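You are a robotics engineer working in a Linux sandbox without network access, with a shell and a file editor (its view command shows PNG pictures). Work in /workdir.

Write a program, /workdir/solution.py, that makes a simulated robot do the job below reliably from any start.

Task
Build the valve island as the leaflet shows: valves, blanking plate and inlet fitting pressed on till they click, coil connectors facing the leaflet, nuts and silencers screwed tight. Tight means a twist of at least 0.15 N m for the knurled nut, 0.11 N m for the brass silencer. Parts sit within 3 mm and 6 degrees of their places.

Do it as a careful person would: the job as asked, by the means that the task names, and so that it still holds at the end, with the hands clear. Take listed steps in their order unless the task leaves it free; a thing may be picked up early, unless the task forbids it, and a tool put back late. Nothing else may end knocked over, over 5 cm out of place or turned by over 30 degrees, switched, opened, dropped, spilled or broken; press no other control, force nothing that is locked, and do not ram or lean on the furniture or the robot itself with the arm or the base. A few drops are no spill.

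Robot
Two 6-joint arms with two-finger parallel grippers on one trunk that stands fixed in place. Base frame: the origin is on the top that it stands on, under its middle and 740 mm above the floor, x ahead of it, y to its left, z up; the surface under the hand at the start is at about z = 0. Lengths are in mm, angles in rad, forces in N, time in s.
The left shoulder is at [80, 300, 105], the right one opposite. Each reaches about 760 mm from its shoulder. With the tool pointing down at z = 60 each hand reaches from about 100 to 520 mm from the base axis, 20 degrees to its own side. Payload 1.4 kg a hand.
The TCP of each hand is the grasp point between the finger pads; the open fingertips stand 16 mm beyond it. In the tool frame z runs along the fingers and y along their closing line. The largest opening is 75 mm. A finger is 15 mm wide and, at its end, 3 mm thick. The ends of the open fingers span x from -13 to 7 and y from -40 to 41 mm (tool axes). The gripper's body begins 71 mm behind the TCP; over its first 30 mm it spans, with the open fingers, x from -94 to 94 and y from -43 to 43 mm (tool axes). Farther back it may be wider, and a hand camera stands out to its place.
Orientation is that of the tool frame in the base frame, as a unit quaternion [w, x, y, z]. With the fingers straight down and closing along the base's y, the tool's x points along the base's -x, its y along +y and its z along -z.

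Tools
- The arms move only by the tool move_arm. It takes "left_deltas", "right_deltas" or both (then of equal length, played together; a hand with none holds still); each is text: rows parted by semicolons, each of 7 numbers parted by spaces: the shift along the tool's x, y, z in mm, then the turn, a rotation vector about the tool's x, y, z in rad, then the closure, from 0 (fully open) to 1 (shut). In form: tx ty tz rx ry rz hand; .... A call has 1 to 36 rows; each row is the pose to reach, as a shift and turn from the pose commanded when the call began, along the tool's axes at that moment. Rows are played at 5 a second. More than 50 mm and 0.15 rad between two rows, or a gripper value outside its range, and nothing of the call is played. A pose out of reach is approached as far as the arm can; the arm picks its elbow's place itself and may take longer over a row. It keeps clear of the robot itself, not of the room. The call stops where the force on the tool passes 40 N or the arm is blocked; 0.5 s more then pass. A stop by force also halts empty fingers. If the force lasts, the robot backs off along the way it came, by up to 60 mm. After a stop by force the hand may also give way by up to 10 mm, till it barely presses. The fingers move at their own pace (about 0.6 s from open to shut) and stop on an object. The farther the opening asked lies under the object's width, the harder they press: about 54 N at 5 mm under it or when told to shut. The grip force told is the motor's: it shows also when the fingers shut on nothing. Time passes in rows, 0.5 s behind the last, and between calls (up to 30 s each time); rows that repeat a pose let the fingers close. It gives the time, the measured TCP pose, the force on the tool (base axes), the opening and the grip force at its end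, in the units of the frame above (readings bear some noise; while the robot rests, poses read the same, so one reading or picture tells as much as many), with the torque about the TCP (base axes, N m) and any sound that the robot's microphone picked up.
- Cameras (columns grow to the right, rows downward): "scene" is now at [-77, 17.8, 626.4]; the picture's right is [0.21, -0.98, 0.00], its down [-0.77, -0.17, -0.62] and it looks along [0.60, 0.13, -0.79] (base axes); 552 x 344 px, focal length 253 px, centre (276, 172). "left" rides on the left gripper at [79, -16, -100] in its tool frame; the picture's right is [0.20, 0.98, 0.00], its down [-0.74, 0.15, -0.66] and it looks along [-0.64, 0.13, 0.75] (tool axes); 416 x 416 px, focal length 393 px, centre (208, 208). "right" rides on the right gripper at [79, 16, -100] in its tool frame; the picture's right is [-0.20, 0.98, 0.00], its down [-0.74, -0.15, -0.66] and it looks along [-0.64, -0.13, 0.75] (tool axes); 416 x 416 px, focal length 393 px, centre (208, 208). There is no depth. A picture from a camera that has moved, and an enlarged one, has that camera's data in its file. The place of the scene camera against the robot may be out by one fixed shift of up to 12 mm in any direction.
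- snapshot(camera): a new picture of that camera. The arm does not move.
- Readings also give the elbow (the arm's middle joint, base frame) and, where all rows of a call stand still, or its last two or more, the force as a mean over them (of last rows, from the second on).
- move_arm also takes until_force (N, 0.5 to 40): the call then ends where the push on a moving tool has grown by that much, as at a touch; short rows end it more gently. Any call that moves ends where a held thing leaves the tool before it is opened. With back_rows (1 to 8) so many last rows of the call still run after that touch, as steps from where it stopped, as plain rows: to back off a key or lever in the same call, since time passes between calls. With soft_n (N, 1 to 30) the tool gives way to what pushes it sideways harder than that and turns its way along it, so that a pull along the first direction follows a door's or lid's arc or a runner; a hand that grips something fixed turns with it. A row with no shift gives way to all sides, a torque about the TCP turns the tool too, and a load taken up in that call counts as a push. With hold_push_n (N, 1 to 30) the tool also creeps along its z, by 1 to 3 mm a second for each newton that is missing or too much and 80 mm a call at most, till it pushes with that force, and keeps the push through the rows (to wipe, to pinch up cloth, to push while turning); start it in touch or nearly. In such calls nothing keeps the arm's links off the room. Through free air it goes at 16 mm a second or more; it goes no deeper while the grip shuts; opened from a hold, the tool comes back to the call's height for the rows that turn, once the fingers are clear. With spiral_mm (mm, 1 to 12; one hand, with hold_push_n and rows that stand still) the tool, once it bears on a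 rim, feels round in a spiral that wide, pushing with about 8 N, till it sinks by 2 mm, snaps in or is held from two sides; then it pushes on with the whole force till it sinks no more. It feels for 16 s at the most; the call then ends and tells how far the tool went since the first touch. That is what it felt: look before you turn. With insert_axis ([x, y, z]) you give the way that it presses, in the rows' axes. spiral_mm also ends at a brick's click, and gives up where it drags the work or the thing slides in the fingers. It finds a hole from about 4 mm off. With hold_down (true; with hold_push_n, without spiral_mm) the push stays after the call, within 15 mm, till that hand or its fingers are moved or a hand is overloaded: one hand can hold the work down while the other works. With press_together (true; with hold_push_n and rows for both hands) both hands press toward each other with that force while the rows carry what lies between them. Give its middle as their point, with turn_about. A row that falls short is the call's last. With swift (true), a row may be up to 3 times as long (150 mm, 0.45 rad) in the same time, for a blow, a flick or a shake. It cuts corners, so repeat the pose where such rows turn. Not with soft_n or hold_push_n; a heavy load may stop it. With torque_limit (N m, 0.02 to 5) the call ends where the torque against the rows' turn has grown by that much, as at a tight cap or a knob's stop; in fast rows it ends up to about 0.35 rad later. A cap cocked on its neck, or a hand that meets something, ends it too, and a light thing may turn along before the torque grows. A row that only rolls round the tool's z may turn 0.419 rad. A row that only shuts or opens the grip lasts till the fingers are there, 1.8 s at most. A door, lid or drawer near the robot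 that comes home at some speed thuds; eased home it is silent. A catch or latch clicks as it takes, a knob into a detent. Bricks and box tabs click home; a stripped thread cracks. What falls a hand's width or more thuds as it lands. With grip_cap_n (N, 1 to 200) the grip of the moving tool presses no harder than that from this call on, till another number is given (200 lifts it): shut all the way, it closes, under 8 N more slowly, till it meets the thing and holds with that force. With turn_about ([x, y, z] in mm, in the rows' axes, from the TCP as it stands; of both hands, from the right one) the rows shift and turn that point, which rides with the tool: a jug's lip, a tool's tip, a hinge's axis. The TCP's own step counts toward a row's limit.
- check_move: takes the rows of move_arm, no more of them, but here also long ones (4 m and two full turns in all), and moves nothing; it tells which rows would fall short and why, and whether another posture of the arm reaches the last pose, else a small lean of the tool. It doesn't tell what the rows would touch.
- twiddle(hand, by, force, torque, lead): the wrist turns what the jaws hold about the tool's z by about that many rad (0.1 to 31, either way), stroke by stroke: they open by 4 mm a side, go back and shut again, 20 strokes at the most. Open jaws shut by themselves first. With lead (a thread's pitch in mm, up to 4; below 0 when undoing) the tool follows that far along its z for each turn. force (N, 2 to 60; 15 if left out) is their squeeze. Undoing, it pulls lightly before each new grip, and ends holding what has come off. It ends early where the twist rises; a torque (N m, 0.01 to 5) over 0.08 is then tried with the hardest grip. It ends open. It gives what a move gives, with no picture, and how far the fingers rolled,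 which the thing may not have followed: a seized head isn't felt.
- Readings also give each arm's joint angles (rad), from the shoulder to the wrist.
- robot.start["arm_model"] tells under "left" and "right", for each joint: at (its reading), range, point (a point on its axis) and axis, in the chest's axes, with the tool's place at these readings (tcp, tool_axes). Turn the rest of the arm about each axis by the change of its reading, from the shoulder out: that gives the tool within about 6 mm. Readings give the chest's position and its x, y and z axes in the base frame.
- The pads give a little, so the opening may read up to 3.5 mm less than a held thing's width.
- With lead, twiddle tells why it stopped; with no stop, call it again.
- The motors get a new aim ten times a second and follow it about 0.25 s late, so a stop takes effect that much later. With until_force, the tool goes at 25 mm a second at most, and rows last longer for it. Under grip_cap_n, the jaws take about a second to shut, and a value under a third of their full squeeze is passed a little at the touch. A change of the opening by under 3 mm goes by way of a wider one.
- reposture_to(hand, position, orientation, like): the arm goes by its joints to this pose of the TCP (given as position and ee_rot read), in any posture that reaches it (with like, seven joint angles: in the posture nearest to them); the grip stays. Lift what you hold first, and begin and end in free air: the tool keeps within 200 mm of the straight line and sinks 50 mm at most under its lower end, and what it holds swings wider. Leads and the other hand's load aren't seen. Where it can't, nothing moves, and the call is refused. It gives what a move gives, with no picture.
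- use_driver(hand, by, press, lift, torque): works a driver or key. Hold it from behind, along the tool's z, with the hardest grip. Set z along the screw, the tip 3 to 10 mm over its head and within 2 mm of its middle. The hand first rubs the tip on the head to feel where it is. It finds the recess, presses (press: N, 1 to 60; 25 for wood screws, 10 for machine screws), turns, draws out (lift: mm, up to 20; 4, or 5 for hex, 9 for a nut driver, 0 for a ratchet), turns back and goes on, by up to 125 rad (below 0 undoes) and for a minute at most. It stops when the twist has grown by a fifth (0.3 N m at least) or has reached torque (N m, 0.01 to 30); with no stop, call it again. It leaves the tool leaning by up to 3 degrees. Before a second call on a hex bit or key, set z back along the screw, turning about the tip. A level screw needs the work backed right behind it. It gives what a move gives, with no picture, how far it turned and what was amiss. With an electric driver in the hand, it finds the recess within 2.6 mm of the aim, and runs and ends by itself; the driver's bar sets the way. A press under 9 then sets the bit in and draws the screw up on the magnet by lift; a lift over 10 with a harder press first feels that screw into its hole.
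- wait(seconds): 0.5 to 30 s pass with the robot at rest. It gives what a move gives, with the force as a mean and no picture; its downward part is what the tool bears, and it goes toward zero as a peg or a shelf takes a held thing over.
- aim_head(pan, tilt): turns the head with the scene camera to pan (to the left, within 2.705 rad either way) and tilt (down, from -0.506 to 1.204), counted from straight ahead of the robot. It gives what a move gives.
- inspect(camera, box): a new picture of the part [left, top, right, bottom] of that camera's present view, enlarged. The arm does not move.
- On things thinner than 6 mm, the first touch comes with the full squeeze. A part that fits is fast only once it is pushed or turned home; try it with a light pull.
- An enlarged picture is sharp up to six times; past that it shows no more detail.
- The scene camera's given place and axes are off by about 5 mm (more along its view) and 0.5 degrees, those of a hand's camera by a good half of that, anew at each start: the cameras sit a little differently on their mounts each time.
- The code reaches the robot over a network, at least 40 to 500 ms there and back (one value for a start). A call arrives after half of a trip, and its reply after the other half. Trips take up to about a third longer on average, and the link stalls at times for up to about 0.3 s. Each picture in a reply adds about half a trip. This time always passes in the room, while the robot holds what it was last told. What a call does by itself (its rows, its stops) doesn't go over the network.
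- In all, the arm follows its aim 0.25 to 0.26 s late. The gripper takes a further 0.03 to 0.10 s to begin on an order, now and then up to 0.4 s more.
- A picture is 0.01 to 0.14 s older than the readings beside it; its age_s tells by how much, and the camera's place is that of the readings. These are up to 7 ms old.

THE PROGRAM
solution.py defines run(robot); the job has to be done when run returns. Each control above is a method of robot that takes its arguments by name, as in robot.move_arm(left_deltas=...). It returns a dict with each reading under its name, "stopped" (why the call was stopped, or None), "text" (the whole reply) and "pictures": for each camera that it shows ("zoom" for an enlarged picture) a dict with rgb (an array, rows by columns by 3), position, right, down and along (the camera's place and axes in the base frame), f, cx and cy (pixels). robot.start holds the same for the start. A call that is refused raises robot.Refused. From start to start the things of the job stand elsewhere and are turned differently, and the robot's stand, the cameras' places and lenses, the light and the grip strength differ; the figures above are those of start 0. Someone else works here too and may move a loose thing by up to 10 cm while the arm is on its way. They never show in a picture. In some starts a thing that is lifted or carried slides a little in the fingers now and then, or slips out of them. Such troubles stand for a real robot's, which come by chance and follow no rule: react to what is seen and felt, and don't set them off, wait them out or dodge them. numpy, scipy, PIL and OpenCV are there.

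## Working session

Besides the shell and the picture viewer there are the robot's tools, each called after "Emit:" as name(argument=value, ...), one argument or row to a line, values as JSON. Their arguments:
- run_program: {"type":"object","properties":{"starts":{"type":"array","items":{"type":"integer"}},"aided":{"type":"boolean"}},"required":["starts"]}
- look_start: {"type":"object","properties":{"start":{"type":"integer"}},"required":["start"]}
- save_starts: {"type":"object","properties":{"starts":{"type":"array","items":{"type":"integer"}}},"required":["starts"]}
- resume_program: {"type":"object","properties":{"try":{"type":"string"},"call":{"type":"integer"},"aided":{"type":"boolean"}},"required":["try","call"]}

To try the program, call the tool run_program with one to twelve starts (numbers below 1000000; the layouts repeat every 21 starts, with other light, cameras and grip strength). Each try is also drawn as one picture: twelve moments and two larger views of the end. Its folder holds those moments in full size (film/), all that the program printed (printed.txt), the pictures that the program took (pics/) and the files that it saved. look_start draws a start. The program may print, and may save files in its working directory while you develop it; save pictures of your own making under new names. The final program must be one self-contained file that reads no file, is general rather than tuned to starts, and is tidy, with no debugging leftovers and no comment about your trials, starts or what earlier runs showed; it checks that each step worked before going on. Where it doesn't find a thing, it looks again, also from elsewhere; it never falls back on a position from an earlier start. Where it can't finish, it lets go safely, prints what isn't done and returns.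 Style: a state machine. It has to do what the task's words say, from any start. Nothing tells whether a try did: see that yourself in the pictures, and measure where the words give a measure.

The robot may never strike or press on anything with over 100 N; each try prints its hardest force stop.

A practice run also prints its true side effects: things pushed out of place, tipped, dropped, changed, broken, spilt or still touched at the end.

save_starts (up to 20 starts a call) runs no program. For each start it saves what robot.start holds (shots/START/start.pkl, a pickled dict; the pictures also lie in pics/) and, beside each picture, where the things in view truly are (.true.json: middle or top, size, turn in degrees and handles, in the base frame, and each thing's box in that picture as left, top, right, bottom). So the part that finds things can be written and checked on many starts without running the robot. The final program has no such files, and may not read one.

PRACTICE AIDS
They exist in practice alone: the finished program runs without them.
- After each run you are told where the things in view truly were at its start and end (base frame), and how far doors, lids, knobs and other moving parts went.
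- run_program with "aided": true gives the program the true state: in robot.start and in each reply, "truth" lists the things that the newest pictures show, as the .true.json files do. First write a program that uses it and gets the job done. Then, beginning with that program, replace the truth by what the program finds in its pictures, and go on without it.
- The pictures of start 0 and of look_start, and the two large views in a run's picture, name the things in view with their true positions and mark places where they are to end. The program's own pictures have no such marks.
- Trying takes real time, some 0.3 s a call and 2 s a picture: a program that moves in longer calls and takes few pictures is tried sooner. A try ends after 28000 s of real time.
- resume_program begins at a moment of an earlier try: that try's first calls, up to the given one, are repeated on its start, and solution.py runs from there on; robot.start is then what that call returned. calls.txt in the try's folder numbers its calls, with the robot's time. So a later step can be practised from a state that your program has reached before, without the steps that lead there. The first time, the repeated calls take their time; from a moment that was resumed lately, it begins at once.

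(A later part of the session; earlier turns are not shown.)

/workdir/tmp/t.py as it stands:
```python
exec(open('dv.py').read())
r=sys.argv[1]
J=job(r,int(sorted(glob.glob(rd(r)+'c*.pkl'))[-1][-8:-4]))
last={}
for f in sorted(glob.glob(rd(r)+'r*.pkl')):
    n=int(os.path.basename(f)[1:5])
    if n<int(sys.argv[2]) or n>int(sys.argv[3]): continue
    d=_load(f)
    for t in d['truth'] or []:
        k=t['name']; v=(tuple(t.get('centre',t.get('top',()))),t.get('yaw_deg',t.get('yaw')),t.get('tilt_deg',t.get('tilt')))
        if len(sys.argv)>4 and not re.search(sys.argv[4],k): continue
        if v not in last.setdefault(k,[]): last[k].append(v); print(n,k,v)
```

Emit:
run_program(
  starts=[200,207,142,210,211,212,213,216,218,220,223,229],
  aided=true,
)

```text
start 200: the program ran to its end; ended at 3000 s after 1736 calls; force stops 0; side effects: none; picture: runs/046_start200/film.png
truly, at the start (base frame, mm): solenoid coil middle [338.0, 95.0, 14.0], turned 17.0 degrees; solenoid coil middle [155.0, 30.0, 14.0], turned -82.0 degrees; solenoid coil middle [107.0, -98.0, 14.0], turned 6.0 degrees; solenoid coil middle [408.0, -61.0, 14.0], turned 119.0 degrees; blue valve middle [352.0, 374.0, 33.0], turned -96.0 degrees; knurled nut middle [548.0, 292.0, 8.0], turned 18.0 degrees; red valve middle [809.0, 417.0, 33.0], turned -173.0 degrees; knurled nut middle [174.0, 303.0, 8.0], turned 81.0 degrees; green valve middle [687.0, 653.0, 33.0], turned -52.0 degrees; knurled nut middle [84.0, 108.0, 8.0], turned -33.0 degrees; yellow valve middle [683.0, 391.0, 33.0], turned 118.0 degrees; knurled nut middle [159.0, -40.0, 8.0], turned -125.0 degrees; brass silencer middle [573.0, 474.0, 22.0], turned 108.0 degrees; brass silencer middle [420.0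, 152.0, 9.0], turned -64.0 degrees; blue inlet fitting middle [252.0, 265.0, 20.0], turned -173.0 degrees; blanking plate middle [522.0, 410.0, 8.0], turned 56.0 degrees
truly, at the end (base frame, mm): solenoid coil middle [413.0, 251.0, 82.0], turned -135.0 degrees; solenoid coil middle [446.0, 283.0, 82.0], turned -134.0 degrees; solenoid coil middle [348.0, 185.0, 82.0], turned -136.0 degrees; solenoid coil middle [316.0, 153.0, 82.0], turned -136.0 degrees; blue valve middle [428.0, 301.0, 73.0], turned -135.0 degrees; knurled nut middle [313.0, 157.0, 105.0], turned -9.0 degrees; red valve middle [395.0, 268.0, 73.0], turned -136.0 degrees; knurled nut middle [441.0, 287.0, 104.0], turned -105.0 degrees; green valve middle [331.0, 203.0, 73.0], turned -136.0 degrees; knurled nut middle [408.0, 254.0, 104.0], turned 156.0 degrees; yellow valve middle [299.0, 171.0, 74.0], turned -136.0 degrees; knurled nut middle [345.0, 190.0, 104.0], turned -33.0 degrees; brass silencer middle [463.0, 336.0, 53.0], turned 120.0 degrees; blue inlet fitting middle [263.0, 136.0, 46.0], turned -128.0 degrees; blanking plate middle [363.0, 235.0, 48.0], turned -135.0 degrees
The valve island is built.

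start 207: the program ran to its end; ended at 3182 s after 1683 calls; force stops 0; side effects: none; picture: runs/046_start207/film.png
truly, at the start (base frame, mm): solenoid coil middle [471.0, -186.0, 14.0], turned 12.0 degrees; solenoid coil middle [580.0, -181.0, 14.0], turned -111.0 degrees; solenoid coil middle [772.0, -301.0, 14.0], turned -112.0 degrees; solenoid coil middle [701.0, -156.0, 14.0], turned 8.0 degrees; blue valve middle [327.0, 110.0, 33.0], turned 172.0 degrees; knurled nut middle [397.0, -75.0, 8.0], turned 43.0 degrees; red valve middle [233.0, -271.0, 33.0], turned 55.0 degrees; knurled nut middle [318.0, -266.0, 8.0], turned -70.0 degrees; green valve middle [185.0, -104.0, 33.0], turned 69.0 degrees; yellow valve middle [211.0, 37.0, 33.0], turned 31.0 degrees; knurled nut middle [329.0, -59.0, 8.0], turned -154.0 degrees; brass silencer middle [467.0, -110.0, 22.0], turned 48.0 degrees; brass silencer middle [574.0, -317.0, 22.0], turned -132.0 degrees; blue inlet fitting middle [415.0, 42.0, 20.0], turned -177.0 degrees; blanking plate middle [66.0, 155.0, 8.0], turned -156.0 degrees; leaflet middle [563.0, 89.0, 133.0], turned -46.0 degrees
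truly, at the end (base frame, mm): solenoid coil middle [318.0, -86.0, 82.0], turned -45.0 degrees; solenoid coil middle [449.0, -215.0, 82.0], turned -45.0 degrees; solenoid coil middle [416.0, -183.0, 82.0], turned -45.0 degrees; solenoid coil middle [351.0, -118.0, 82.0], turned -44.0 degrees; blue valve middle [301.0, -103.0, 73.0], turned -46.0 degrees; knurled nut middle [412.0, -187.0, 104.0], turned 58.0 degrees; red valve middle [333.0, -135.0, 73.0], turned -46.0 degrees; knurled nut middle [314.0, -89.0, 104.0], turned -98.0 degrees; green valve middle [398.0, -200.0, 73.0], turned -46.0 degrees; knurled nut middle [445.0, -219.0, 104.0], turned 48.0 degrees; yellow valve middle [431.0, -232.0, 74.0], turned -46.0 degrees; knurled nut middle [347.0, -122.0, 104.0], turned -85.0 degrees; brass silencer middle [499.0, -301.0, 53.0], turned -97.0 degrees; blue inlet fitting middle [465.0, -267.0, 46.0], turned 167.0 degrees; blanking plate middle [366.0, -168.0, 48.0], turned -45.0 degrees; leaflet middle [563.0, 89.0, 133.0], turned -46.0 degrees
The valve island is built.

start 142: the program ran to its end; ended at 4205 s after 2014 calls; force stops 0; side effects: none; picture: runs/046_start142/film.png
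truly, at the start (base frame, mm): solenoid coil middle [47.0, -126.0, 14.0], turned -80.0 degrees; solenoid coil middle [43.0, 132.0, 14.0], turned 72.0 degrees; solenoid coil middle [149.0, 335.0, 14.0], turned -105.0 degrees; solenoid coil middle [125.0, 4.0, 14.0], turned 126.0 degrees; blue valve middle [547.0, 316.0, 33.0], turned 160.0 degrees; knurled nut middle [299.0, 104.0, 8.0], turned 37.0 degrees; red valve middle [224.0, 456.0, 33.0], turned 78.0 degrees; knurled nut middle [478.0, 248.0, 8.0], turned 122.0 degrees; green valve middle [461.0, 384.0, 33.0], turned -53.0 degrees; knurled nut middle [401.0, 191.0, 8.0], turned 87.0 degrees; yellow valve middle [324.0, 491.0, 33.0], turned 166.0 degrees; knurled nut middle [-17.0, 331.0, 8.0], turned -85.0 degrees; brass silencer middle [505.0, 508.0, 22.0], turned -131.0 degrees; brass silencer middle [274.0, 190.0, 22.0], turned 4.0 degrees; blue inlet fitting middle [377.0, 270.0, 20.0], turned -19.0 degrees; blanking plate middle [643.0, 531.0, 8.0], turned 125.0 degrees
truly, at the end (base frame, mm): solenoid coil middle [374.0, 353.0, 82.0], turned -136.0 degrees; blue valve middle [357.0, 371.0, 73.0], turned -136.0 degrees; leaflet middle [503.0, 39.0, 133.0], turned -128.0 degrees

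start 210: the program ran to its end; ended at 2307 s after 1412 calls; force stops 0; side effects: none; picture: runs/046_start210/film.png
truly, at the start (base frame, mm): solenoid coil middle [423.0, -174.0, 14.0], turned -135.0 degrees; solenoid coil middle [172.0, -4.0, 14.0], turned 114.0 degrees; solenoid coil middle [249.0, 15.0, 14.0], turned -122.0 degrees; solenoid coil middle [272.0, 268.0, 14.0], turned -67.0 degrees; blue valve middle [457.0, 496.0, 33.0], turned 158.0 degrees; knurled nut middle [232.0, 322.0, 8.0], turned 46.0 degrees; red valve middle [610.0, 320.0, 33.0], turned -50.0 degrees; knurled nut middle [309.0, 208.0, 8.0], turned 35.0 degrees; green valve middle [540.0, 251.0, 33.0], turned -62.0 degrees; knurled nut middle [515.0, 138.0, 8.0], turned -131.0 degrees; yellow valve middle [763.0, 345.0, 33.0], turned -39.0 degrees; knurled nut middle [474.0, -92.0, 8.0], turned 6.0 degrees; brass silencer middle [598.0, 156.0, 22.0], turned -117.0 degrees; brass silencer middle [231.0, 128.0, 22.0], turned 132.0 degrees; blue inlet fitting middle [419.0, 104.0, 20.0], turned 62.0 degrees; leaflet middle [713.0, 40.0, 133.0], turned -138.0 degrees
truly, at the end (base frame, mm): solenoid coil middle [386.0, 153.0, 82.0], turned -136.0 degrees; solenoid coil middle [484.0, 250.0, 82.0], turned -137.0 degrees; solenoid coil middle [418.0, 185.0, 82.0], turned -135.0 degrees; solenoid coil middle [516.0, 282.0, 82.0], turned -134.0 degrees; blue valve middle [499.0, 301.0, 73.0], turned -136.0 degrees; knurled nut middle [512.0, 287.0, 104.0], turned -23.0 degrees; red valve middle [466.0, 268.0, 73.0], turned -136.0 degrees; knurled nut middle [479.0, 254.0, 104.0], turned 87.0 degrees; green valve middle [401.0, 203.0, 73.0], turned -136.0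 degrees; knurled nut middle [414.0, 189.0, 104.0], turned -155.0 degrees; yellow valve middle [369.0, 171.0, 73.0], turned -135.0 degrees; knurled nut middle [383.0, 158.0, 104.0], turned 42.0 degrees; brass silencer middle [534.0, 336.0, 53.0], turned 134.0 degrees; blue inlet fitting middle [334.0, 136.0, 46.0], turned 102.0 degrees; blanking plate middle [433.0, 235.0, 48.0], turned -135.0 degrees
The valve island is built.

start 211: the program ran to its end; ended at 4249 s after 2347 calls; force stops 0; side effects: none; picture: runs/046_start211/film.png
truly, at the start (base frame, mm): solenoid coil middle [289.0, 282.0, 14.0], turned 140.0 degrees; solenoid coil middle [245.0, 185.0, 14.0], turned 115.0 degrees; solenoid coil middle [176.0, 118.0, 14.0], turned 34.0 degrees; solenoid coil middle [263.0, -56.0, 14.0], turned 88.0 degrees; blue valve middle [681.0, 254.0, 33.0], turned -92.0 degrees; knurled nut middle [175.0, -89.0, 8.0], turned 68.0 degrees; knurled nut middle [366.0, 266.0, 8.0], turned 86.0 degrees; green valve middle [524.0, 361.0, 33.0], turned 147.0 degrees; knurled nut middle [245.0, -172.0, 8.0], turned 66.0 degrees; yellow valve middle [617.0, 196.0, 33.0], turned 46.0 degrees; brass silencer middle [429.0, 352.0, 22.0], turned 9.0 degrees; brass silencer middle [522.0, 197.0, 22.0], turned 56.0 degrees; blue inlet fitting middle [332.0, -81.0, 20.0], turned -78.0 degrees; blanking plate middle [563.0, 289.0, 8.0], turned 140.0 degrees; leaflet middle [579.0, -77.0, 133.0], turned -132.0 degrees
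truly, at the end (base frame, mm): solenoid coil middle [348.0, 115.0, 82.0], turned -136.0 degrees; solenoid coil middle [316.0, 82.0, 82.0], turned -135.0 degrees; green valve middle [331.0, 133.0, 73.0], turned -136.0 degrees; yellow valve middle [298.0, 100.0, 73.0], turned -135.0 degrees; brass silencer middle [230.0, 32.0, 53.0], turned -149.0 degrees; blue inlet fitting middle [263.0, 65.0, 46.0], turned 43.0 degrees; leaflet middle [579.0, -77.0, 133.0], turned -132.0 degrees

start 212: the program ran to its end; ended at 2191 s after 1506 calls; force stops 0; side effects: none; picture: runs/046_start212/film.png
truly, at the start (base frame, mm): solenoid coil middle [497.0, -218.0, 14.0], turned 74.0 degrees; solenoid coil middle [454.0, -338.0, 14.0], turned -53.0 degrees; solenoid coil middle [580.0, -369.0, 14.0], turned 90.0 degrees; solenoid coil middle [551.0, -157.0, 14.0], turned -170.0 degrees; blue valve middle [326.0, 214.0, 33.0], turned -71.0 degrees; red valve middle [199.0, -127.0, 33.0], turned 70.0 degrees; knurled nut middle [274.0, -280.0, 8.0], turned 128.0 degrees; green valve middle [249.0, 123.0, 33.0], turned 152.0 degrees; yellow valve middle [175.0, 8.0, 33.0], turned 123.0 degrees; knurled nut middle [556.0, -502.0, 8.0], turned 42.0 degrees; brass silencer middle [208.0, -209.0, 22.0], turned -41.0 degrees; brass silencer middle [391.0, -81.0, 22.0], turned -156.0 degrees; blue inlet fitting middle [496.0, -71.0, 20.0], turned 44.0 degrees; blanking plate middle [179.0, 193.0, 8.0], turned 130.0 degrees; leaflet middle [601.0, 73.0, 133.0], turned -42.0 degrees
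truly, at the end (base frame, mm): solenoid coil middle [381.0, -147.0, 82.0], turned -45.0 degrees; solenoid coil middle [315.0, -83.0, 82.0], turned -46.0 degrees; solenoid coil middle [413.0, -180.0, 82.0], turned -44.0 degrees; solenoid coil middle [283.0, -50.0, 82.0], turned -47.0 degrees; blue valve middle [265.0, -67.0, 73.0], turned -46.0 degrees; knurled nut middle [377.0, -151.0, 104.0], turned -92.0 degrees; red valve middle [298.0, -100.0, 73.0], turned -46.0 degrees; knurled nut middle [279.0, -54.0, 104.0], turned 91.0 degrees; green valve middle [363.0, -165.0, 73.0], turned -46.0 degrees; knurled nut middle [311.0, -87.0, 104.0], turned 128.0 degrees; yellow valve middle [395.0, -197.0, 73.0], turned -45.0 degrees; knurled nut middle [409.0, -184.0, 104.0], turned 107.0 degrees; brass silencer middle [230.0, -32.0, 53.0], turned -25.0 degrees; brass silencer middle [463.0, -265.0, 53.0], turned 144.0 degrees; blue inlet fitting middle [430.0, -232.0, 46.0], turned -106.0 degrees; blanking plate middle [330.0, -132.0, 48.0], turned -45.0 degrees
The valve island is built.

start 213: the program ran to its end; ended at 2108 s after 1263 calls; force stops 0; side effects: none; picture: runs/046_start213/film.png
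truly, at the start (base frame, mm): solenoid coil middle [288.0, -203.0, 14.0], turned -138.0 degrees; solenoid coil middle [376.0, -417.0, 14.0], turned -169.0 degrees; solenoid coil middle [639.0, -331.0, 14.0], turned -78.0 degrees; blue valve middle [438.0, -123.0, 33.0], turned 55.0 degrees; knurled nut middle [759.0, -385.0, 8.0], turned 104.0 degrees; red valve middle [305.0, 4.0, 33.0], turned 126.0 degrees; green valve middle [256.0, 99.0, 33.0], turned 81.0 degrees; knurled nut middle [366.0, -306.0, 8.0], turned -54.0 degrees; yellow valve middle [263.0, -302.0, 33.0], turned 44.0 degrees; knurled nut middle [399.0, -346.0, 8.0], turned 133.0 degrees; brass silencer middle [619.0, -234.0, 22.0], turned -147.0 degrees; brass silencer middle [582.0, -278.0, 22.0], turned -29.0 degrees; blue inlet fitting middle [498.0, -161.0, 20.0], turned -157.0 degrees; blanking plate middle [153.0, -23.0, 8.0], turned 179.0 degrees; leaflet middle [666.0, 6.0, 133.0], turned -50.0 degrees
truly, at the end (base frame, mm): solenoid coil middle [354.0, -121.0, 82.0], turned -47.0 degrees; solenoid coil middle [386.0, -154.0, 82.0], turned -45.0 degrees; solenoid coil middle [485.0, -251.0, 82.0], turned -48.0 degrees; solenoid coil middle [451.0, -218.0, 82.0], turned -44.0 degrees; blue valve middle [336.0, -138.0, 73.0], turned -46.0 degrees; knurled nut middle [447.0, -222.0, 104.0], turned 159.0 degrees; red valve middle [368.0, -170.0, 73.0], turned -46.0 degrees; knurled nut middle [480.0, -255.0, 104.0], turned -143.0 degrees; green valve middle [433.0, -235.0, 73.0], turned -45.0 degrees; knurled nut middle [350.0, -125.0, 104.0], turned 104.0 degrees; yellow valve middle [466.0, -268.0, 73.0], turned -46.0 degrees; knurled nut middle [382.0, -157.0, 104.0], turned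 -85.0 degrees; brass silencer middle [534.0, -336.0, 53.0], turned -103.0 degrees; brass silencer middle [301.0, -103.0, 53.0], turned 45.0 degrees; blue inlet fitting middle [501.0, -303.0, 46.0], turned 27.0 degrees; blanking plate middle [401.0, -203.0, 48.0], turned -45.0 degrees
The valve island is built.

start 216: the program ran to its end; ended at 2100 s after 1475 calls; force stops 0; side effects: none; picture: runs/046_start216/film.png
truly, at the start (base frame, mm): solenoid coil middle [69.0, -83.0, 14.0], turned 122.0 degrees; solenoid coil middle [142.0, 270.0, 14.0], turned 179.0 degrees; solenoid coil middle [378.0, 174.0, 14.0], turned -83.0 degrees; solenoid coil middle [111.0, 23.0, 14.0], turned -155.0 degrees; blue valve middle [312.0, 624.0, 33.0], turned 37.0 degrees; knurled nut middle [484.0, -42.0, 8.0], turned 42.0 degrees; red valve middle [53.0, 493.0, 33.0], turned -28.0 degrees; green valve middle [217.0, 684.0, 33.0], turned -125.0 degrees; knurled nut middle [415.0, -29.0, 8.0], turned 21.0 degrees; yellow valve middle [319.0, 756.0, 33.0], turned -56.0 degrees; knurled nut middle [199.0, 262.0, 8.0], turned -92.0 degrees; brass silencer middle [441.0, 285.0, 22.0], turned 176.0 degrees; blue inlet fitting middle [196.0, 183.0, 9.0], turned 140.0 degrees; blanking plate middle [416.0, 717.0, 8.0], turned 136.0 degrees; leaflet middle [589.0, 395.0, 133.0], turned -93.0 degrees
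truly, at the end (base frame, mm): solenoid coil middle [315.0, 231.0, 82.0], turned -90.0 degrees; solenoid coil middle [315.0, 369.0, 82.0], turned -91.0 degrees; solenoid coil middle [315.0, 277.0, 82.0], turned -91.0 degrees; solenoid coil middle [315.0, 414.0, 82.0], turned -91.0 degrees; blue valve middle [290.0, 415.0, 73.0], turned -91.0 degrees; knurled nut middle [309.0, 231.0, 104.0], turned 107.0 degrees; red valve middle [290.0, 369.0, 73.0], turned -91.0 degrees; knurled nut middle [309.0, 369.0, 104.0], turned -75.0 degrees; green valve middle [290.0, 278.0, 73.0], turned -91.0 degrees; knurled nut middle [309.0, 278.0, 104.0], turned 95.0 degrees; yellow valve middle [290.0, 231.0, 73.0], turned -91.0 degrees; knurled nut middle [309.0, 415.0, 104.0], turned -103.0 degrees; brass silencer middle [290.0, 135.0, 53.0], turned -121.0 degrees; brass silencer middle [290.0, 465.0, 53.0], turned 161.0 degrees; blue inlet fitting middle [290.0, 182.0, 46.0], turned -128.0 degrees; blanking plate middle [290.0, 323.0, 48.0], turned -90.0 degrees
The valve island is built.

start 218: the program ran to its end; ended at 2487 s after 1622 calls; force stops 0; side effects: none; picture: runs/046_start218/film.png
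truly, at the start (base frame, mm): solenoid coil middle [88.0, 78.0, 14.0], turned -72.0 degrees; solenoid coil middle [209.0, 64.0, 14.0], turned -139.0 degrees; solenoid coil middle [188.0, 233.0, 14.0], turned -135.0 degrees; solenoid coil middle [291.0, -4.0, 14.0], turned -78.0 degrees; blue valve middle [747.0, 341.0, 33.0], turned -89.0 degrees; knurled nut middle [319.0, 210.0, 8.0], turned 126.0 degrees; red valve middle [324.0, 333.0, 33.0], turned 9.0 degrees; knurled nut middle [380.0, -105.0, 8.0], turned -70.0 degrees; green valve middle [518.0, 497.0, 33.0], turned 61.0 degrees; knurled nut middle [231.0, -125.0, 8.0], turned 68.0 degrees; yellow valve middle [816.0, 378.0, 33.0], turned 35.0 degrees; knurled nut middle [417.0, 84.0, 8.0], turned 23.0 degrees; brass silencer middle [561.0, 393.0, 22.0], turned -52.0 degrees; brass silencer middle [496.0, 432.0, 22.0], turned 146.0 degrees; blue inlet fitting middle [619.0, 346.0, 20.0], turned -142.0 degrees; blanking plate middle [629.0, 554.0, 8.0], turned -178.0 degrees
truly, at the end (base frame, mm): solenoid coil middle [419.0, 186.0, 82.0], turned -135.0 degrees; solenoid coil middle [516.0, 283.0, 82.0], turned -135.0 degrees; solenoid coil middle [483.0, 250.0, 82.0], turned -137.0 degrees; solenoid coil middle [386.0, 153.0, 82.0], turned -135.0 degrees; blue valve middle [499.0, 301.0, 73.0], turned -136.0 degrees; knurled nut middle [512.0, 287.0, 104.0], turned 179.0 degrees; red valve middle [466.0, 268.0, 73.0], turned -136.0 degrees; knurled nut middle [382.0, 158.0, 104.0], turned 39.0 degrees; green valve middle [401.0, 203.0, 73.0], turned -136.0 degrees; knurled nut middle [415.0, 190.0, 104.0], turned 174.0 degrees; yellow valve middle [369.0, 171.0, 73.0], turned -136.0 degrees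; knurled nut middle [479.0, 254.0, 104.0], turned -17.0 degrees; brass silencer middle [301.0, 103.0, 53.0], turned -64.0 degrees; brass silencer middle [534.0, 336.0, 53.0], turned -60.0 degrees; blue inlet fitting middle [334.0, 136.0, 46.0], turned 98.0 degrees; blanking plate middle [433.0, 235.0, 48.0], turned -135.0 degrees
The valve island is built.

start 220: the program ran to its end; ended at 1993 s after 1293 calls; force stops 0; side effects: none; picture: runs/046_start220/film.png
truly, at the start (base frame, mm): solenoid coil middle [499.0, -47.0, 14.0], turned -137.0 degrees; solenoid coil middle [319.0, -268.0, 14.0], turned -26.0 degrees; solenoid coil middle [508.0, -176.0, 14.0], turned 148.0 degrees; solenoid coil middle [608.0, -389.0, 14.0], turned 42.0 degrees; blue valve middle [206.0, -141.0, 33.0], turned 144.0 degrees; knurled nut middle [457.0, -333.0, 8.0], turned -139.0 degrees; red valve middle [306.0, 220.0, 33.0], turned -33.0 degrees; green valve middle [291.0, 7.0, 33.0], turned -153.0 degrees; yellow valve middle [116.0, 12.0, 33.0], turned -111.0 degrees; knurled nut middle [569.0, -416.0, 8.0], turned -168.0 degrees; brass silencer middle [358.0, 103.0, 22.0], turned 99.0 degrees; brass silencer middle [597.0, -161.0, 22.0], turned 87.0 degrees; blue inlet fitting middle [249.0, -218.0, 20.0], turned 5.0 degrees; blanking plate middle [86.0, 120.0, 8.0], turned -17.0 degrees; leaflet middle [566.0, 113.0, 133.0], turned -45.0 degrees
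truly, at the end (base frame, mm): solenoid coil middle [416.0, -183.0, 82.0], turned -45.0 degrees; solenoid coil middle [318.0, -85.0, 82.0], turned -45.0 degrees; solenoid coil middle [350.0, -118.0, 82.0], turned -45.0 degrees; solenoid coil middle [448.0, -215.0, 82.0], turned -43.0 degrees; blue valve middle [301.0, -103.0, 73.0], turned -46.0 degrees; knurled nut middle [314.0, -89.0, 104.0], turned 46.0 degrees; red valve middle [333.0, -135.0, 73.0], turned -46.0 degrees; knurled nut middle [347.0, -122.0, 104.0], turned -88.0 degrees; green valve middle [398.0, -200.0, 73.0], turned -46.0 degrees; knurled nut middle [444.0, -220.0, 104.0], turned 14.0 degrees; yellow valve middle [431.0, -233.0, 73.0], turned -46.0 degrees; knurled nut middle [412.0, -187.0, 104.0], turned -87.0 degrees; brass silencer middle [265.0, -67.0, 53.0], turned 149.0 degrees; brass silencer middle [499.0, -301.0, 53.0], turned 165.0 degrees; blue inlet fitting middle [465.0, -267.0, 46.0], turned 129.0 degrees; blanking plate middle [366.0, -168.0, 48.0], turned -45.0 degrees
The valve island is built.

start 223: the program ran to its end; ended at 2193 s after 1519 calls; force stops 0; side effects: none; picture: runs/046_start223/film.png
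truly, at the start (base frame, mm): solenoid coil middle [498.0, -264.0, 14.0], turned -61.0 degrees; solenoid coil middle [397.0, -351.0, 14.0], turned -119.0 degrees; solenoid coil middle [597.0, -327.0, 14.0], turned -74.0 degrees; solenoid coil middle [689.0, -364.0, 14.0], turned 125.0 degrees; blue valve middle [23.0, 116.0, 33.0], turned 179.0 degrees; knurled nut middle [261.0, 59.0, 8.0], turned -132.0 degrees; red valve middle [237.0, -343.0, 33.0], turned 112.0 degrees; green valve middle [333.0, -115.0, 33.0], turned -124.0 degrees; knurled nut middle [344.0, -424.0, 8.0], turned -85.0 degrees; yellow valve middle [229.0, 135.0, 33.0], turned -105.0 degrees; knurled nut middle [222.0, -252.0, 8.0], turned 104.0 degrees; brass silencer middle [310.0, 98.0, 22.0], turned 18.0 degrees; brass silencer middle [425.0, -66.0, 22.0], turned -41.0 degrees; blue inlet fitting middle [278.0, -226.0, 20.0], turned -179.0 degrees; blanking plate middle [105.0, -13.0, 8.0], turned 116.0 degrees; leaflet middle [562.0, 44.0, 133.0], turned -42.0 degrees
truly, at the end (base frame, mm): solenoid coil middle [316.0, -153.0, 82.0], turned -45.0 degrees; solenoid coil middle [283.0, -121.0, 82.0], turned -45.0 degrees; solenoid coil middle [381.0, -219.0, 82.0], turned -46.0 degrees; solenoid coil middle [414.0, -251.0, 82.0], turned -44.0 degrees; blue valve middle [265.0, -138.0, 73.0], turned -45.0 degrees; knurled nut middle [377.0, -222.0, 104.0], turned -43.0 degrees; red valve middle [298.0, -170.0, 73.0], turned -46.0 degrees; knurled nut middle [409.0, -255.0, 104.0], turned 109.0 degrees; green valve middle [363.0, -235.0, 73.0], turned -46.0 degrees; knurled nut middle [311.0, -157.0, 104.0], turned -68.0 degrees; yellow valve middle [395.0, -268.0, 73.0], turned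 -46.0 degrees; knurled nut middle [279.0, -125.0, 104.0], turned 106.0 degrees; brass silencer middle [463.0, -336.0, 53.0], turned -14.0 degrees; brass silencer middle [230.0, -103.0, 53.0], turned -9.0 degrees; blue inlet fitting middle [430.0, -303.0, 46.0], turned 176.0 degrees; blanking plate middle [330.0, -203.0, 48.0], turned -45.0 degrees
The valve island is built.

start 229: the program ran to its end; ended at 2290 s after 1483 calls; force stops 0; side effects: none; picture: runs/046_start229/film.png
truly, at the start (base frame, mm): solenoid coil middle [742.0, -152.0, 14.0], turned -39.0 degrees; solenoid coil middle [526.0, -356.0, 14.0], turned -157.0 degrees; solenoid coil middle [583.0, -108.0, 14.0], turned -111.0 degrees; solenoid coil middle [267.0, -407.0, 14.0], turned -73.0 degrees; blue valve middle [453.0, -66.0, 33.0], turned 71.0 degrees; knurled nut middle [355.0, 102.0, 8.0], turned -32.0 degrees; red valve middle [206.0, 45.0, 33.0], turned -106.0 degrees; knurled nut middle [768.0, -265.0, 8.0], turned -151.0 degrees; green valve middle [134.0, -153.0, 33.0], turned -95.0 degrees; knurled nut middle [575.0, -217.0, 8.0], turned 71.0 degrees; yellow valve middle [78.0, 100.0, 33.0], turned 160.0 degrees; brass silencer middle [522.0, -139.0, 22.0], turned -13.0 degrees; brass silencer middle [426.0, 15.0, 22.0], turned 18.0 degrees; blue inlet fitting middle [280.0, -252.0, 20.0], turned -22.0 degrees; blanking plate middle [150.0, 163.0, 8.0], turned -26.0 degrees; leaflet middle [556.0, 139.0, 133.0], turned -46.0 degrees
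truly, at the end (base frame, mm): solenoid coil middle [412.0, -179.0, 82.0], turned -41.0 degrees; solenoid coil middle [316.0, -83.0, 82.0], turned -46.0 degrees; solenoid coil middle [381.0, -147.0, 82.0], turned -44.0 degrees; solenoid coil middle [284.0, -50.0, 82.0], turned -49.0 degrees; blue valve middle [265.0, -67.0, 73.0], turned -46.0 degrees; knurled nut middle [311.0, -86.0, 104.0], turned 5.0 degrees; red valve middle [298.0, -100.0, 73.0], turned -46.0 degrees; knurled nut middle [409.0, -184.0, 104.0], turned -89.0 degrees; green valve middle [363.0, -165.0, 73.0], turned -46.0 degrees; knurled nut middle [377.0, -151.0, 104.0], turned 167.0 degrees; yellow valve middle [395.0, -197.0, 73.0], turned -45.0 degrees; knurled nut middle [279.0, -54.0, 104.0], turned -52.0 degrees; brass silencer middle [463.0, -265.0, 53.0], turned 47.0 degrees; brass silencer middle [230.0, -32.0, 53.0], turned 91.0 degrees; blue inlet fitting middle [430.0, -232.0, 46.0], turned 38.0 degrees; blanking plate middle [330.0, -132.0, 48.0], turned -45.0 degrees
The valve island is built.
```

```bash
cd /workdir; ./trs 046 | cut -c1-230 | head -80
```

```text
== runs/046_start142 == 2014 t4204 PEER nut on the coil on the yellow valve | cpu
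739:the coil has slipped out; 819:the coil is not held as it should be; 948:the nut has slipped out; 1479:the nut can't be got at; 
== runs/046_start200 == 1734 t2994 FINISH nut on the coil on the yellow valve | c
636:the green has slipped out; 863:the island is not where it should be; 1089:the coil has slipped out; 1167:the coil has slipped out; 
== runs/046_start207 == 1681 t3172 FINISH nut on the coil on the yellow valve | c
1458:the nut is not where it was; 
== runs/046_start210 == 1410 t2301 FINISH nut on the coil on the yellow valve | c

== runs/046_start211 == 2347 t4247 PEER nut on the coil on the yellow valve | cpu
157:the silencer has slipped out; 297:the silencer has slipped out; 1123:the nut on the red valve is not in its place; 1444:the nut can't be got at; 1458:the nut can't be got at; 1471:the nut can't be got at; 1665:the nut can't be
== runs/046_start212 == 1504 t2184 FINISH nut on the coil on the yellow valve | c

== runs/046_start213 == 1261 t2101 FINISH nut on the coil on the yellow valve | c
777:the coil is not where it was; 
== runs/046_start216 == 1473 t2095 FINISH nut on the coil on the yellow valve | c
1138:the fingers did not close on the nut on the red valve; 
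== runs/046_start218 == 1620 t2481 FINISH nut on the coil on the yellow valve | c
162:the silencer has slipped out; 383:the plate has slipped out; 1553:the fingers did not close on the nut on the yellow valve; 
== runs/046_start220 == 1291 t1985 FINISH nut on the coil on the yellow valve | c

== runs/046_start223 == 1517 t2185 FINISH nut on the coil on the yellow valve | c

== runs/046_start229 == 1481 t2282 FINISH nut on the coil on the yellow valve | c
```

```bash
cd /workdir; ./lf 046_start142 925 1130 | sed -E 's/sight [0-9.]+ [0-9]+ \[[^]]*\];?//g; s/ on the coil on the/\//' | cut -c1-330 | head -40; ./py tmp/t.py 046_start142 900 2020 nut | cut -c1-100 | head -50
```

```text
== 948 t1815 SET_DOWN nut on the blue valve;  !951 stopped in row 16 (left hand): the held thing left the tool; the commanded pose is now the me;TROUBLE the nut has slipped out
 951 t1831 RECOVER nut on the blue valve
 953 t1835 EXAMINE nut on the blue valve;examine nut ()
 957 t1840 SEARCH nut on the blue valve
 1042 t1947 PEER nut on the blue valve;peer (nut) [193.5 509.4 0.0] [-100.0 -210.0 0.0]
 1045 t1952 PEER nut on the blue valve;peer (nut) [109.0 381.8 0.0] [50.0 -180.0 0.0];stray nut 130 ()
 1058 t1978 PEER nut on the blue valve;peer (nut) [314.2 332.9 40.0] [-60.0 0 40.0];stray nut 130 ((0.46 [263.4 329.8 55.8] 77.39) (0.42 [295.6 291.9 46.1] 89.31));stray nut 25 ((0.42 [266.7 329.1 54.1] 93.95));stray nut 25 ((0.45 [282.7 305.4 41.3] 67.26) (0.33 [298.1 301.8 63.6] 120.37) (0.29 [307.5 290.4 51
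 1094 t2063 PEER nut on the blue valve;peer (nut) [194.3 226.5 40.0] [100.0 -10.0 40.0];stray nut 130 ((0.40 [174.3 216.3 55.0] 87.80) (0.40 [205.0 270.3 62.9] 102.36) (0.31 [135.8 188.1 4;stray nut 25 ((0.23 [166.3 229.3 23.8] 85.64));stray nut 25 ((0.60 [214.4 275.1 47.2] 83.39))
 1129 t2149 PEER nut on the blue valve
 1129 t2149 CHOOSE nut on the blue valve
 1129 t2149 EXAMINE nut on the blue valve;examine nut ((0.70 [1.1 -4.0 0.0 0 0 -0.8]));
904 knurled nut ((299.0, 104.0, 8.0), 37.0, 0)
904 knurled nut ((478.0, 248.0, 8.0), 122.0, 0)
929 knurled nut ((-17.0, 331.0, 8.0), -85.0, 0)
948 knurled nut ((-41.0, 337.0, 32.0), -85.0, 0)
957 knurled nut ((435.0, 652.0, 8.0), 171.0, 180)
1061 knurled nut ((401.0, 191.0, 8.0), 87.0, 0)
1145 knurled nut ((299.0, 104.0, 32.0), 37.0, 0)
1150 knurled nut ((369.0, 357.0, 129.0), -53.0, 3)
1157 knurled nut ((368.0, 359.0, 119.0), -53.0, 3)
1169 knurled nut ((370.0, 358.0, 111.0), 129.0, 0)
1239 knurled nut ((370.0, 358.0, 104.0), -77.0, 0)
1274 knurled nut ((400.0, 191.0, 33.0), 88.0, 2)
1278 knurled nut ((336.0, 325.0, 124.0), -93.0, 0)
1284 knurled nut ((335.0, 327.0, 120.0), -93.0, 2)
1294 knurled nut ((338.0, 325.0, 111.0), 89.0, 0)
1359 knurled nut ((339.0, 323.0, 105.0), -113.0, 2)
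1371 knurled nut ((338.0, 325.0, 104.0), -112.0, 0)
1395 knurled nut ((476.0, 249.0, 26.0), 121.0, 1)
1399 knurled nut ((272.0, 262.0, 126.0), 121.0, 3)
1407 knurled nut ((272.0, 261.0, 120.0), 121.0, 5)
1419 knurled nut ((272.0, 259.0, 111.0), -51.0, 1)
1478 knurled nut ((272.0, 260.0, 104.0), 94.0, 0)
```

```bash
cd /workdir; ./lf 046_start211 1060 1250 | sed -E 's/sight [0-9.]+ [0-9]+ \[[^]]*\];?//g; s/ on the coil on the/\//' | cut -c1-420 | head -30; ./py tmp/t.py 046_start211 1060 1500 nut | cut -c1-100 | head -40
```

```text
== 1060 t1813 CHOOSE nut on the blue valve
 1060 t1813 EXAMINE nut on the red valve;examine nut ((0.64 [0.2 -0.3 0 0 0 0.5]))
 1063 t1820 CHOOSE nut on the red valve
 1063 t1820 FETCH nut on the red valve;fetch left nut tilt -30.06 width 22 40 8.08 True;locate 0.95 [-0.9 -0.4 0.6 -0.2 -0.3 1.4];load 0.93 [-0.8 -1.5 1.9 0.5 -0.3 -0.5] 21.40
 1077 t1841 INSERT nut on the red valve;load 0.95 [0.1 0.0 0 -0.1 0.0 -0.2] 21.40;island 0.89 235 [1.7 1.4 1.6 -0.1 -0.3 -0.1];settled True [-0.2 0.0 1.3 0.2 0.2 -0.1];load 0.95 [0 0.0 0 -0.1 0 -0.1] 21.40;island 0.90 224 [1.6 1.1 1.4 0.0 -0.4 -0.2];settled False [-0.6 -0.5 8.0 -0.4 -0.7 0.1];load 0.97 [-0.1 0.0 0.1 0.0 -0.1 -0.1] 21.40;island 0.91 225 [1.3 1.3 1.2 -0.1 -0.3 -0.1];settled True [-0.3 -0.2 1.2 0.4 0.4 
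 1116 t1890 SEAT nut on the red valve;first stroke 157.50 8.45
 1121 t1900 CHOOSE nut on the red valve
 1121 t1900 VERIFY coil on the red valve;island 0.93 214 [-2.5 1.1 0.1 0 -0.1 0];seated 0.60 0.82 213 [-0.3 0.0 -1.1 0.5 -0.7 0.1]
 1123 t1900 CHOOSE coil on the red valve
 1123 t1900 VERIFY nut on the red valve;island 0.95 214 [-2.7 1.0 -0.1 0 0 0];seated 0.29 0.38 233 [0 0.0 -2.0 -0.1 0.2 -55.2];island 0.86 378 [-0.2 0.1 0.2 0 0 -0.3];seated 0.38 0.48 241 [0 0.1 -3.5 -1.2 -1.1 -61.9];island 0.91 386 [-1.8 0.7 -0.5 0 0.1 -0.1];seated 0.45 0.42 168 [0.1 0.1 -9.9 -2.0 0.6 -49.4];island 0.87 275 [1.7 1.2 0.3 -0.2 -0.2 0.0];seated 0.40 0.51 232 [0.0 0 -4.2 -0.1 1.0 14.3];TROUBLE the nut o
 1140 t1922 RECOVER nut on the red valve
 1141 t1925 EXAMINE nut on the red valve;examine nut ();stray nut 130 ((0.70 [428.9 207.0 70.7] 67.70) (0.45 [343.4 192.8 58.8] 81.40) (0.43 [363.6 142.2 57;stray nut 25 ((0.72 [427.4 204.5 71.7] 110.17))
 1166 t1969 CHOOSE nut on the red valve
 1166 t1969 EXAMINE nut on the red valve;examine nut ((0.83 [1.1 -0.9 0.0 0 0 0.1]) (0.74 [72.1 -86.4 -0.2 0.0 0.0 1.9]))
 1169 t1986 CHOOSE nut on the red valve
 1169 t1986 FETCH nut on the red valve;fetch left nut tilt -9.99 width 22 40 9.00 True;locate 0.94 [-0.8 4.4 3.2 -0.1 0.2 0.3];load 0.79 [0.5 -1.6 -0.3 0.1 2.5 -0.3] 21.60
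 1182 t2009 INSERT nut on the red valve;load 0.86 [0.6 -0.2 -0.7 0.2 0.4 -0.3] 21.60;island 0.98 232 [1.5 1.3 0.9 0 -0.2 0.0];settled True [0 -0.2 1.1 0.3 -0.2 -0.1];load 0.87 [-0.1 0 0.1 0.1 -0.1 -0.4] 21.60;island 0.93 231 [1.3 0.9 0.2 0.0 -0.2 -0.1];settled True [0.1 -0.3 0.4 0.0 0 0];  !1198 heard: pop;dipped 2.64 [-0.5 -0.8 7.4 -0.1 0.0 0]
 1198 t2035 SEAT nut on the red valve;first stroke 187.50 6.94
 1203 t2046 CHOOSE nut on the red valve
 1203 t2046 VERIFY red valve;island 0.94 169 [-2.7 1.2 -0.6 0.2 0 0.1];seated 0.67 0.74 335 [0.2 0.3 3.1 0.5 1.9 -0.5]
 1205 t2046 PRESS red valve;  !1216 heard: snap;pressed [-1.4 0.7 0.2] True
 1218 t2073 VERIFY red valve;island 0.94 90 [0.4 0.7 0 -0.1 -0.1 0.2];island 0.90 319 [-0.6 -0.6 0 -0.1 0.0 -0.2];seated 0.76 0.76 424 [0 -0.1 0.6 0.5 -1.0 -0.9]
 1225 t2079 CHOOSE red valve
 1225 t2079 VERIFY coil on the red valve;island 0.84 468 [-0.6 -0.5 0.8 -0.1 0.2 -0.2];seated 0.69 0.69 206 [-0.1 -0.1 -1.4 0.7 -1.1 -0.4]
 1230 t2085 CHOOSE coil on the red valve
 1230 t2085 VERIFY nut on the red valve;island 0.85 470 [-0.6 -0.5 0.7 -0.1 0.2 -0.2];seated 0.97 0.94 259 [-0.3 -0.1 6.8 -0.2 -0.5 2.6]
 1232 t2085 SCREW nut on the red valve;strokes 210.00 0.00;  !1239 heard: pop;stroke 0.07 22.00 [0.7 1.0 -1.1 0.1 -0.3 1.1];stroke 0.07 22.10 [0.5 1.8 0.9 0.2 -0.5 0.7];stroke 0.02 22.00 [0.3 1.6 1.6 0.2 -0.4 1.0];stroke 0.05 22.00 [0.7 2.0 0.1 0.3 -0.3 1.1];stroke 0.06 21.80 [0.3 1.4 1.4 0.3 -0.6 0.7];stroke 0.04 21.70 [-0.1 1.5 1.6 0.3 -0.3 0.7];  !1257 heard: snap;stroke 0.03 21.70 [0.4 2.3 1.6 0.5 -0.4 0.8];strok
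1060 knurled nut ((366.0, 266.0, 8.0), 86.0, 0)
1060 knurled nut ((441.0, 216.0, 104.0), -26.0, 0)
1077 knurled nut ((365.0, 265.0, 34.0), 87.0, 0)
1081 knurled nut ((405.0, 181.0, 126.0), 177.0, 2)
1092 knurled nut ((408.0, 183.0, 122.0), 177.0, 1)
1106 knurled nut ((407.0, 182.0, 127.0), 177.0, 2)
1122 knurled nut ((175.0, -89.0, 8.0), 68.0, 0)
1122 knurled nut ((422.0, 202.0, 72.0), -85.0, 114)
1169 knurled nut ((245.0, -172.0, 8.0), 66.0, 0)
1182 knurled nut ((175.0, -88.0, 29.0), 69.0, 2)
1187 knurled nut ((408.0, 183.0, 122.0), -66.0, 2)
1195 knurled nut ((409.0, 185.0, 120.0), -65.0, 4)
1204 knurled nut ((410.0, 182.0, 111.0), 116.0, 2)
1204 knurled nut ((423.0, 201.0, 72.0), -94.0, 117)
1219 knurled nut ((408.0, 184.0, 111.0), 116.0, 0)
1219 knurled nut ((422.0, 201.0, 72.0), -92.0, 117)
1286 knurled nut ((408.0, 184.0, 104.0), -92.0, 0)
1286 knurled nut ((423.0, 201.0, 71.0), -97.0, 119)
1339 knurled nut ((423.0, 201.0, 72.0), -97.0, 119)
1367 knurled nut ((243.0, -171.0, 32.0), 64.0, 0)
1371 knurled nut ((338.0, 116.0, 126.0), -146.0, 2)
1377 knurled nut ((343.0, 119.0, 121.0), -146.0, 2)
1389 knurled nut ((346.0, 120.0, 111.0), 49.0, 2)
1443 knurled nut ((344.0, 119.0, 104.0), -175.0, 1)
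```

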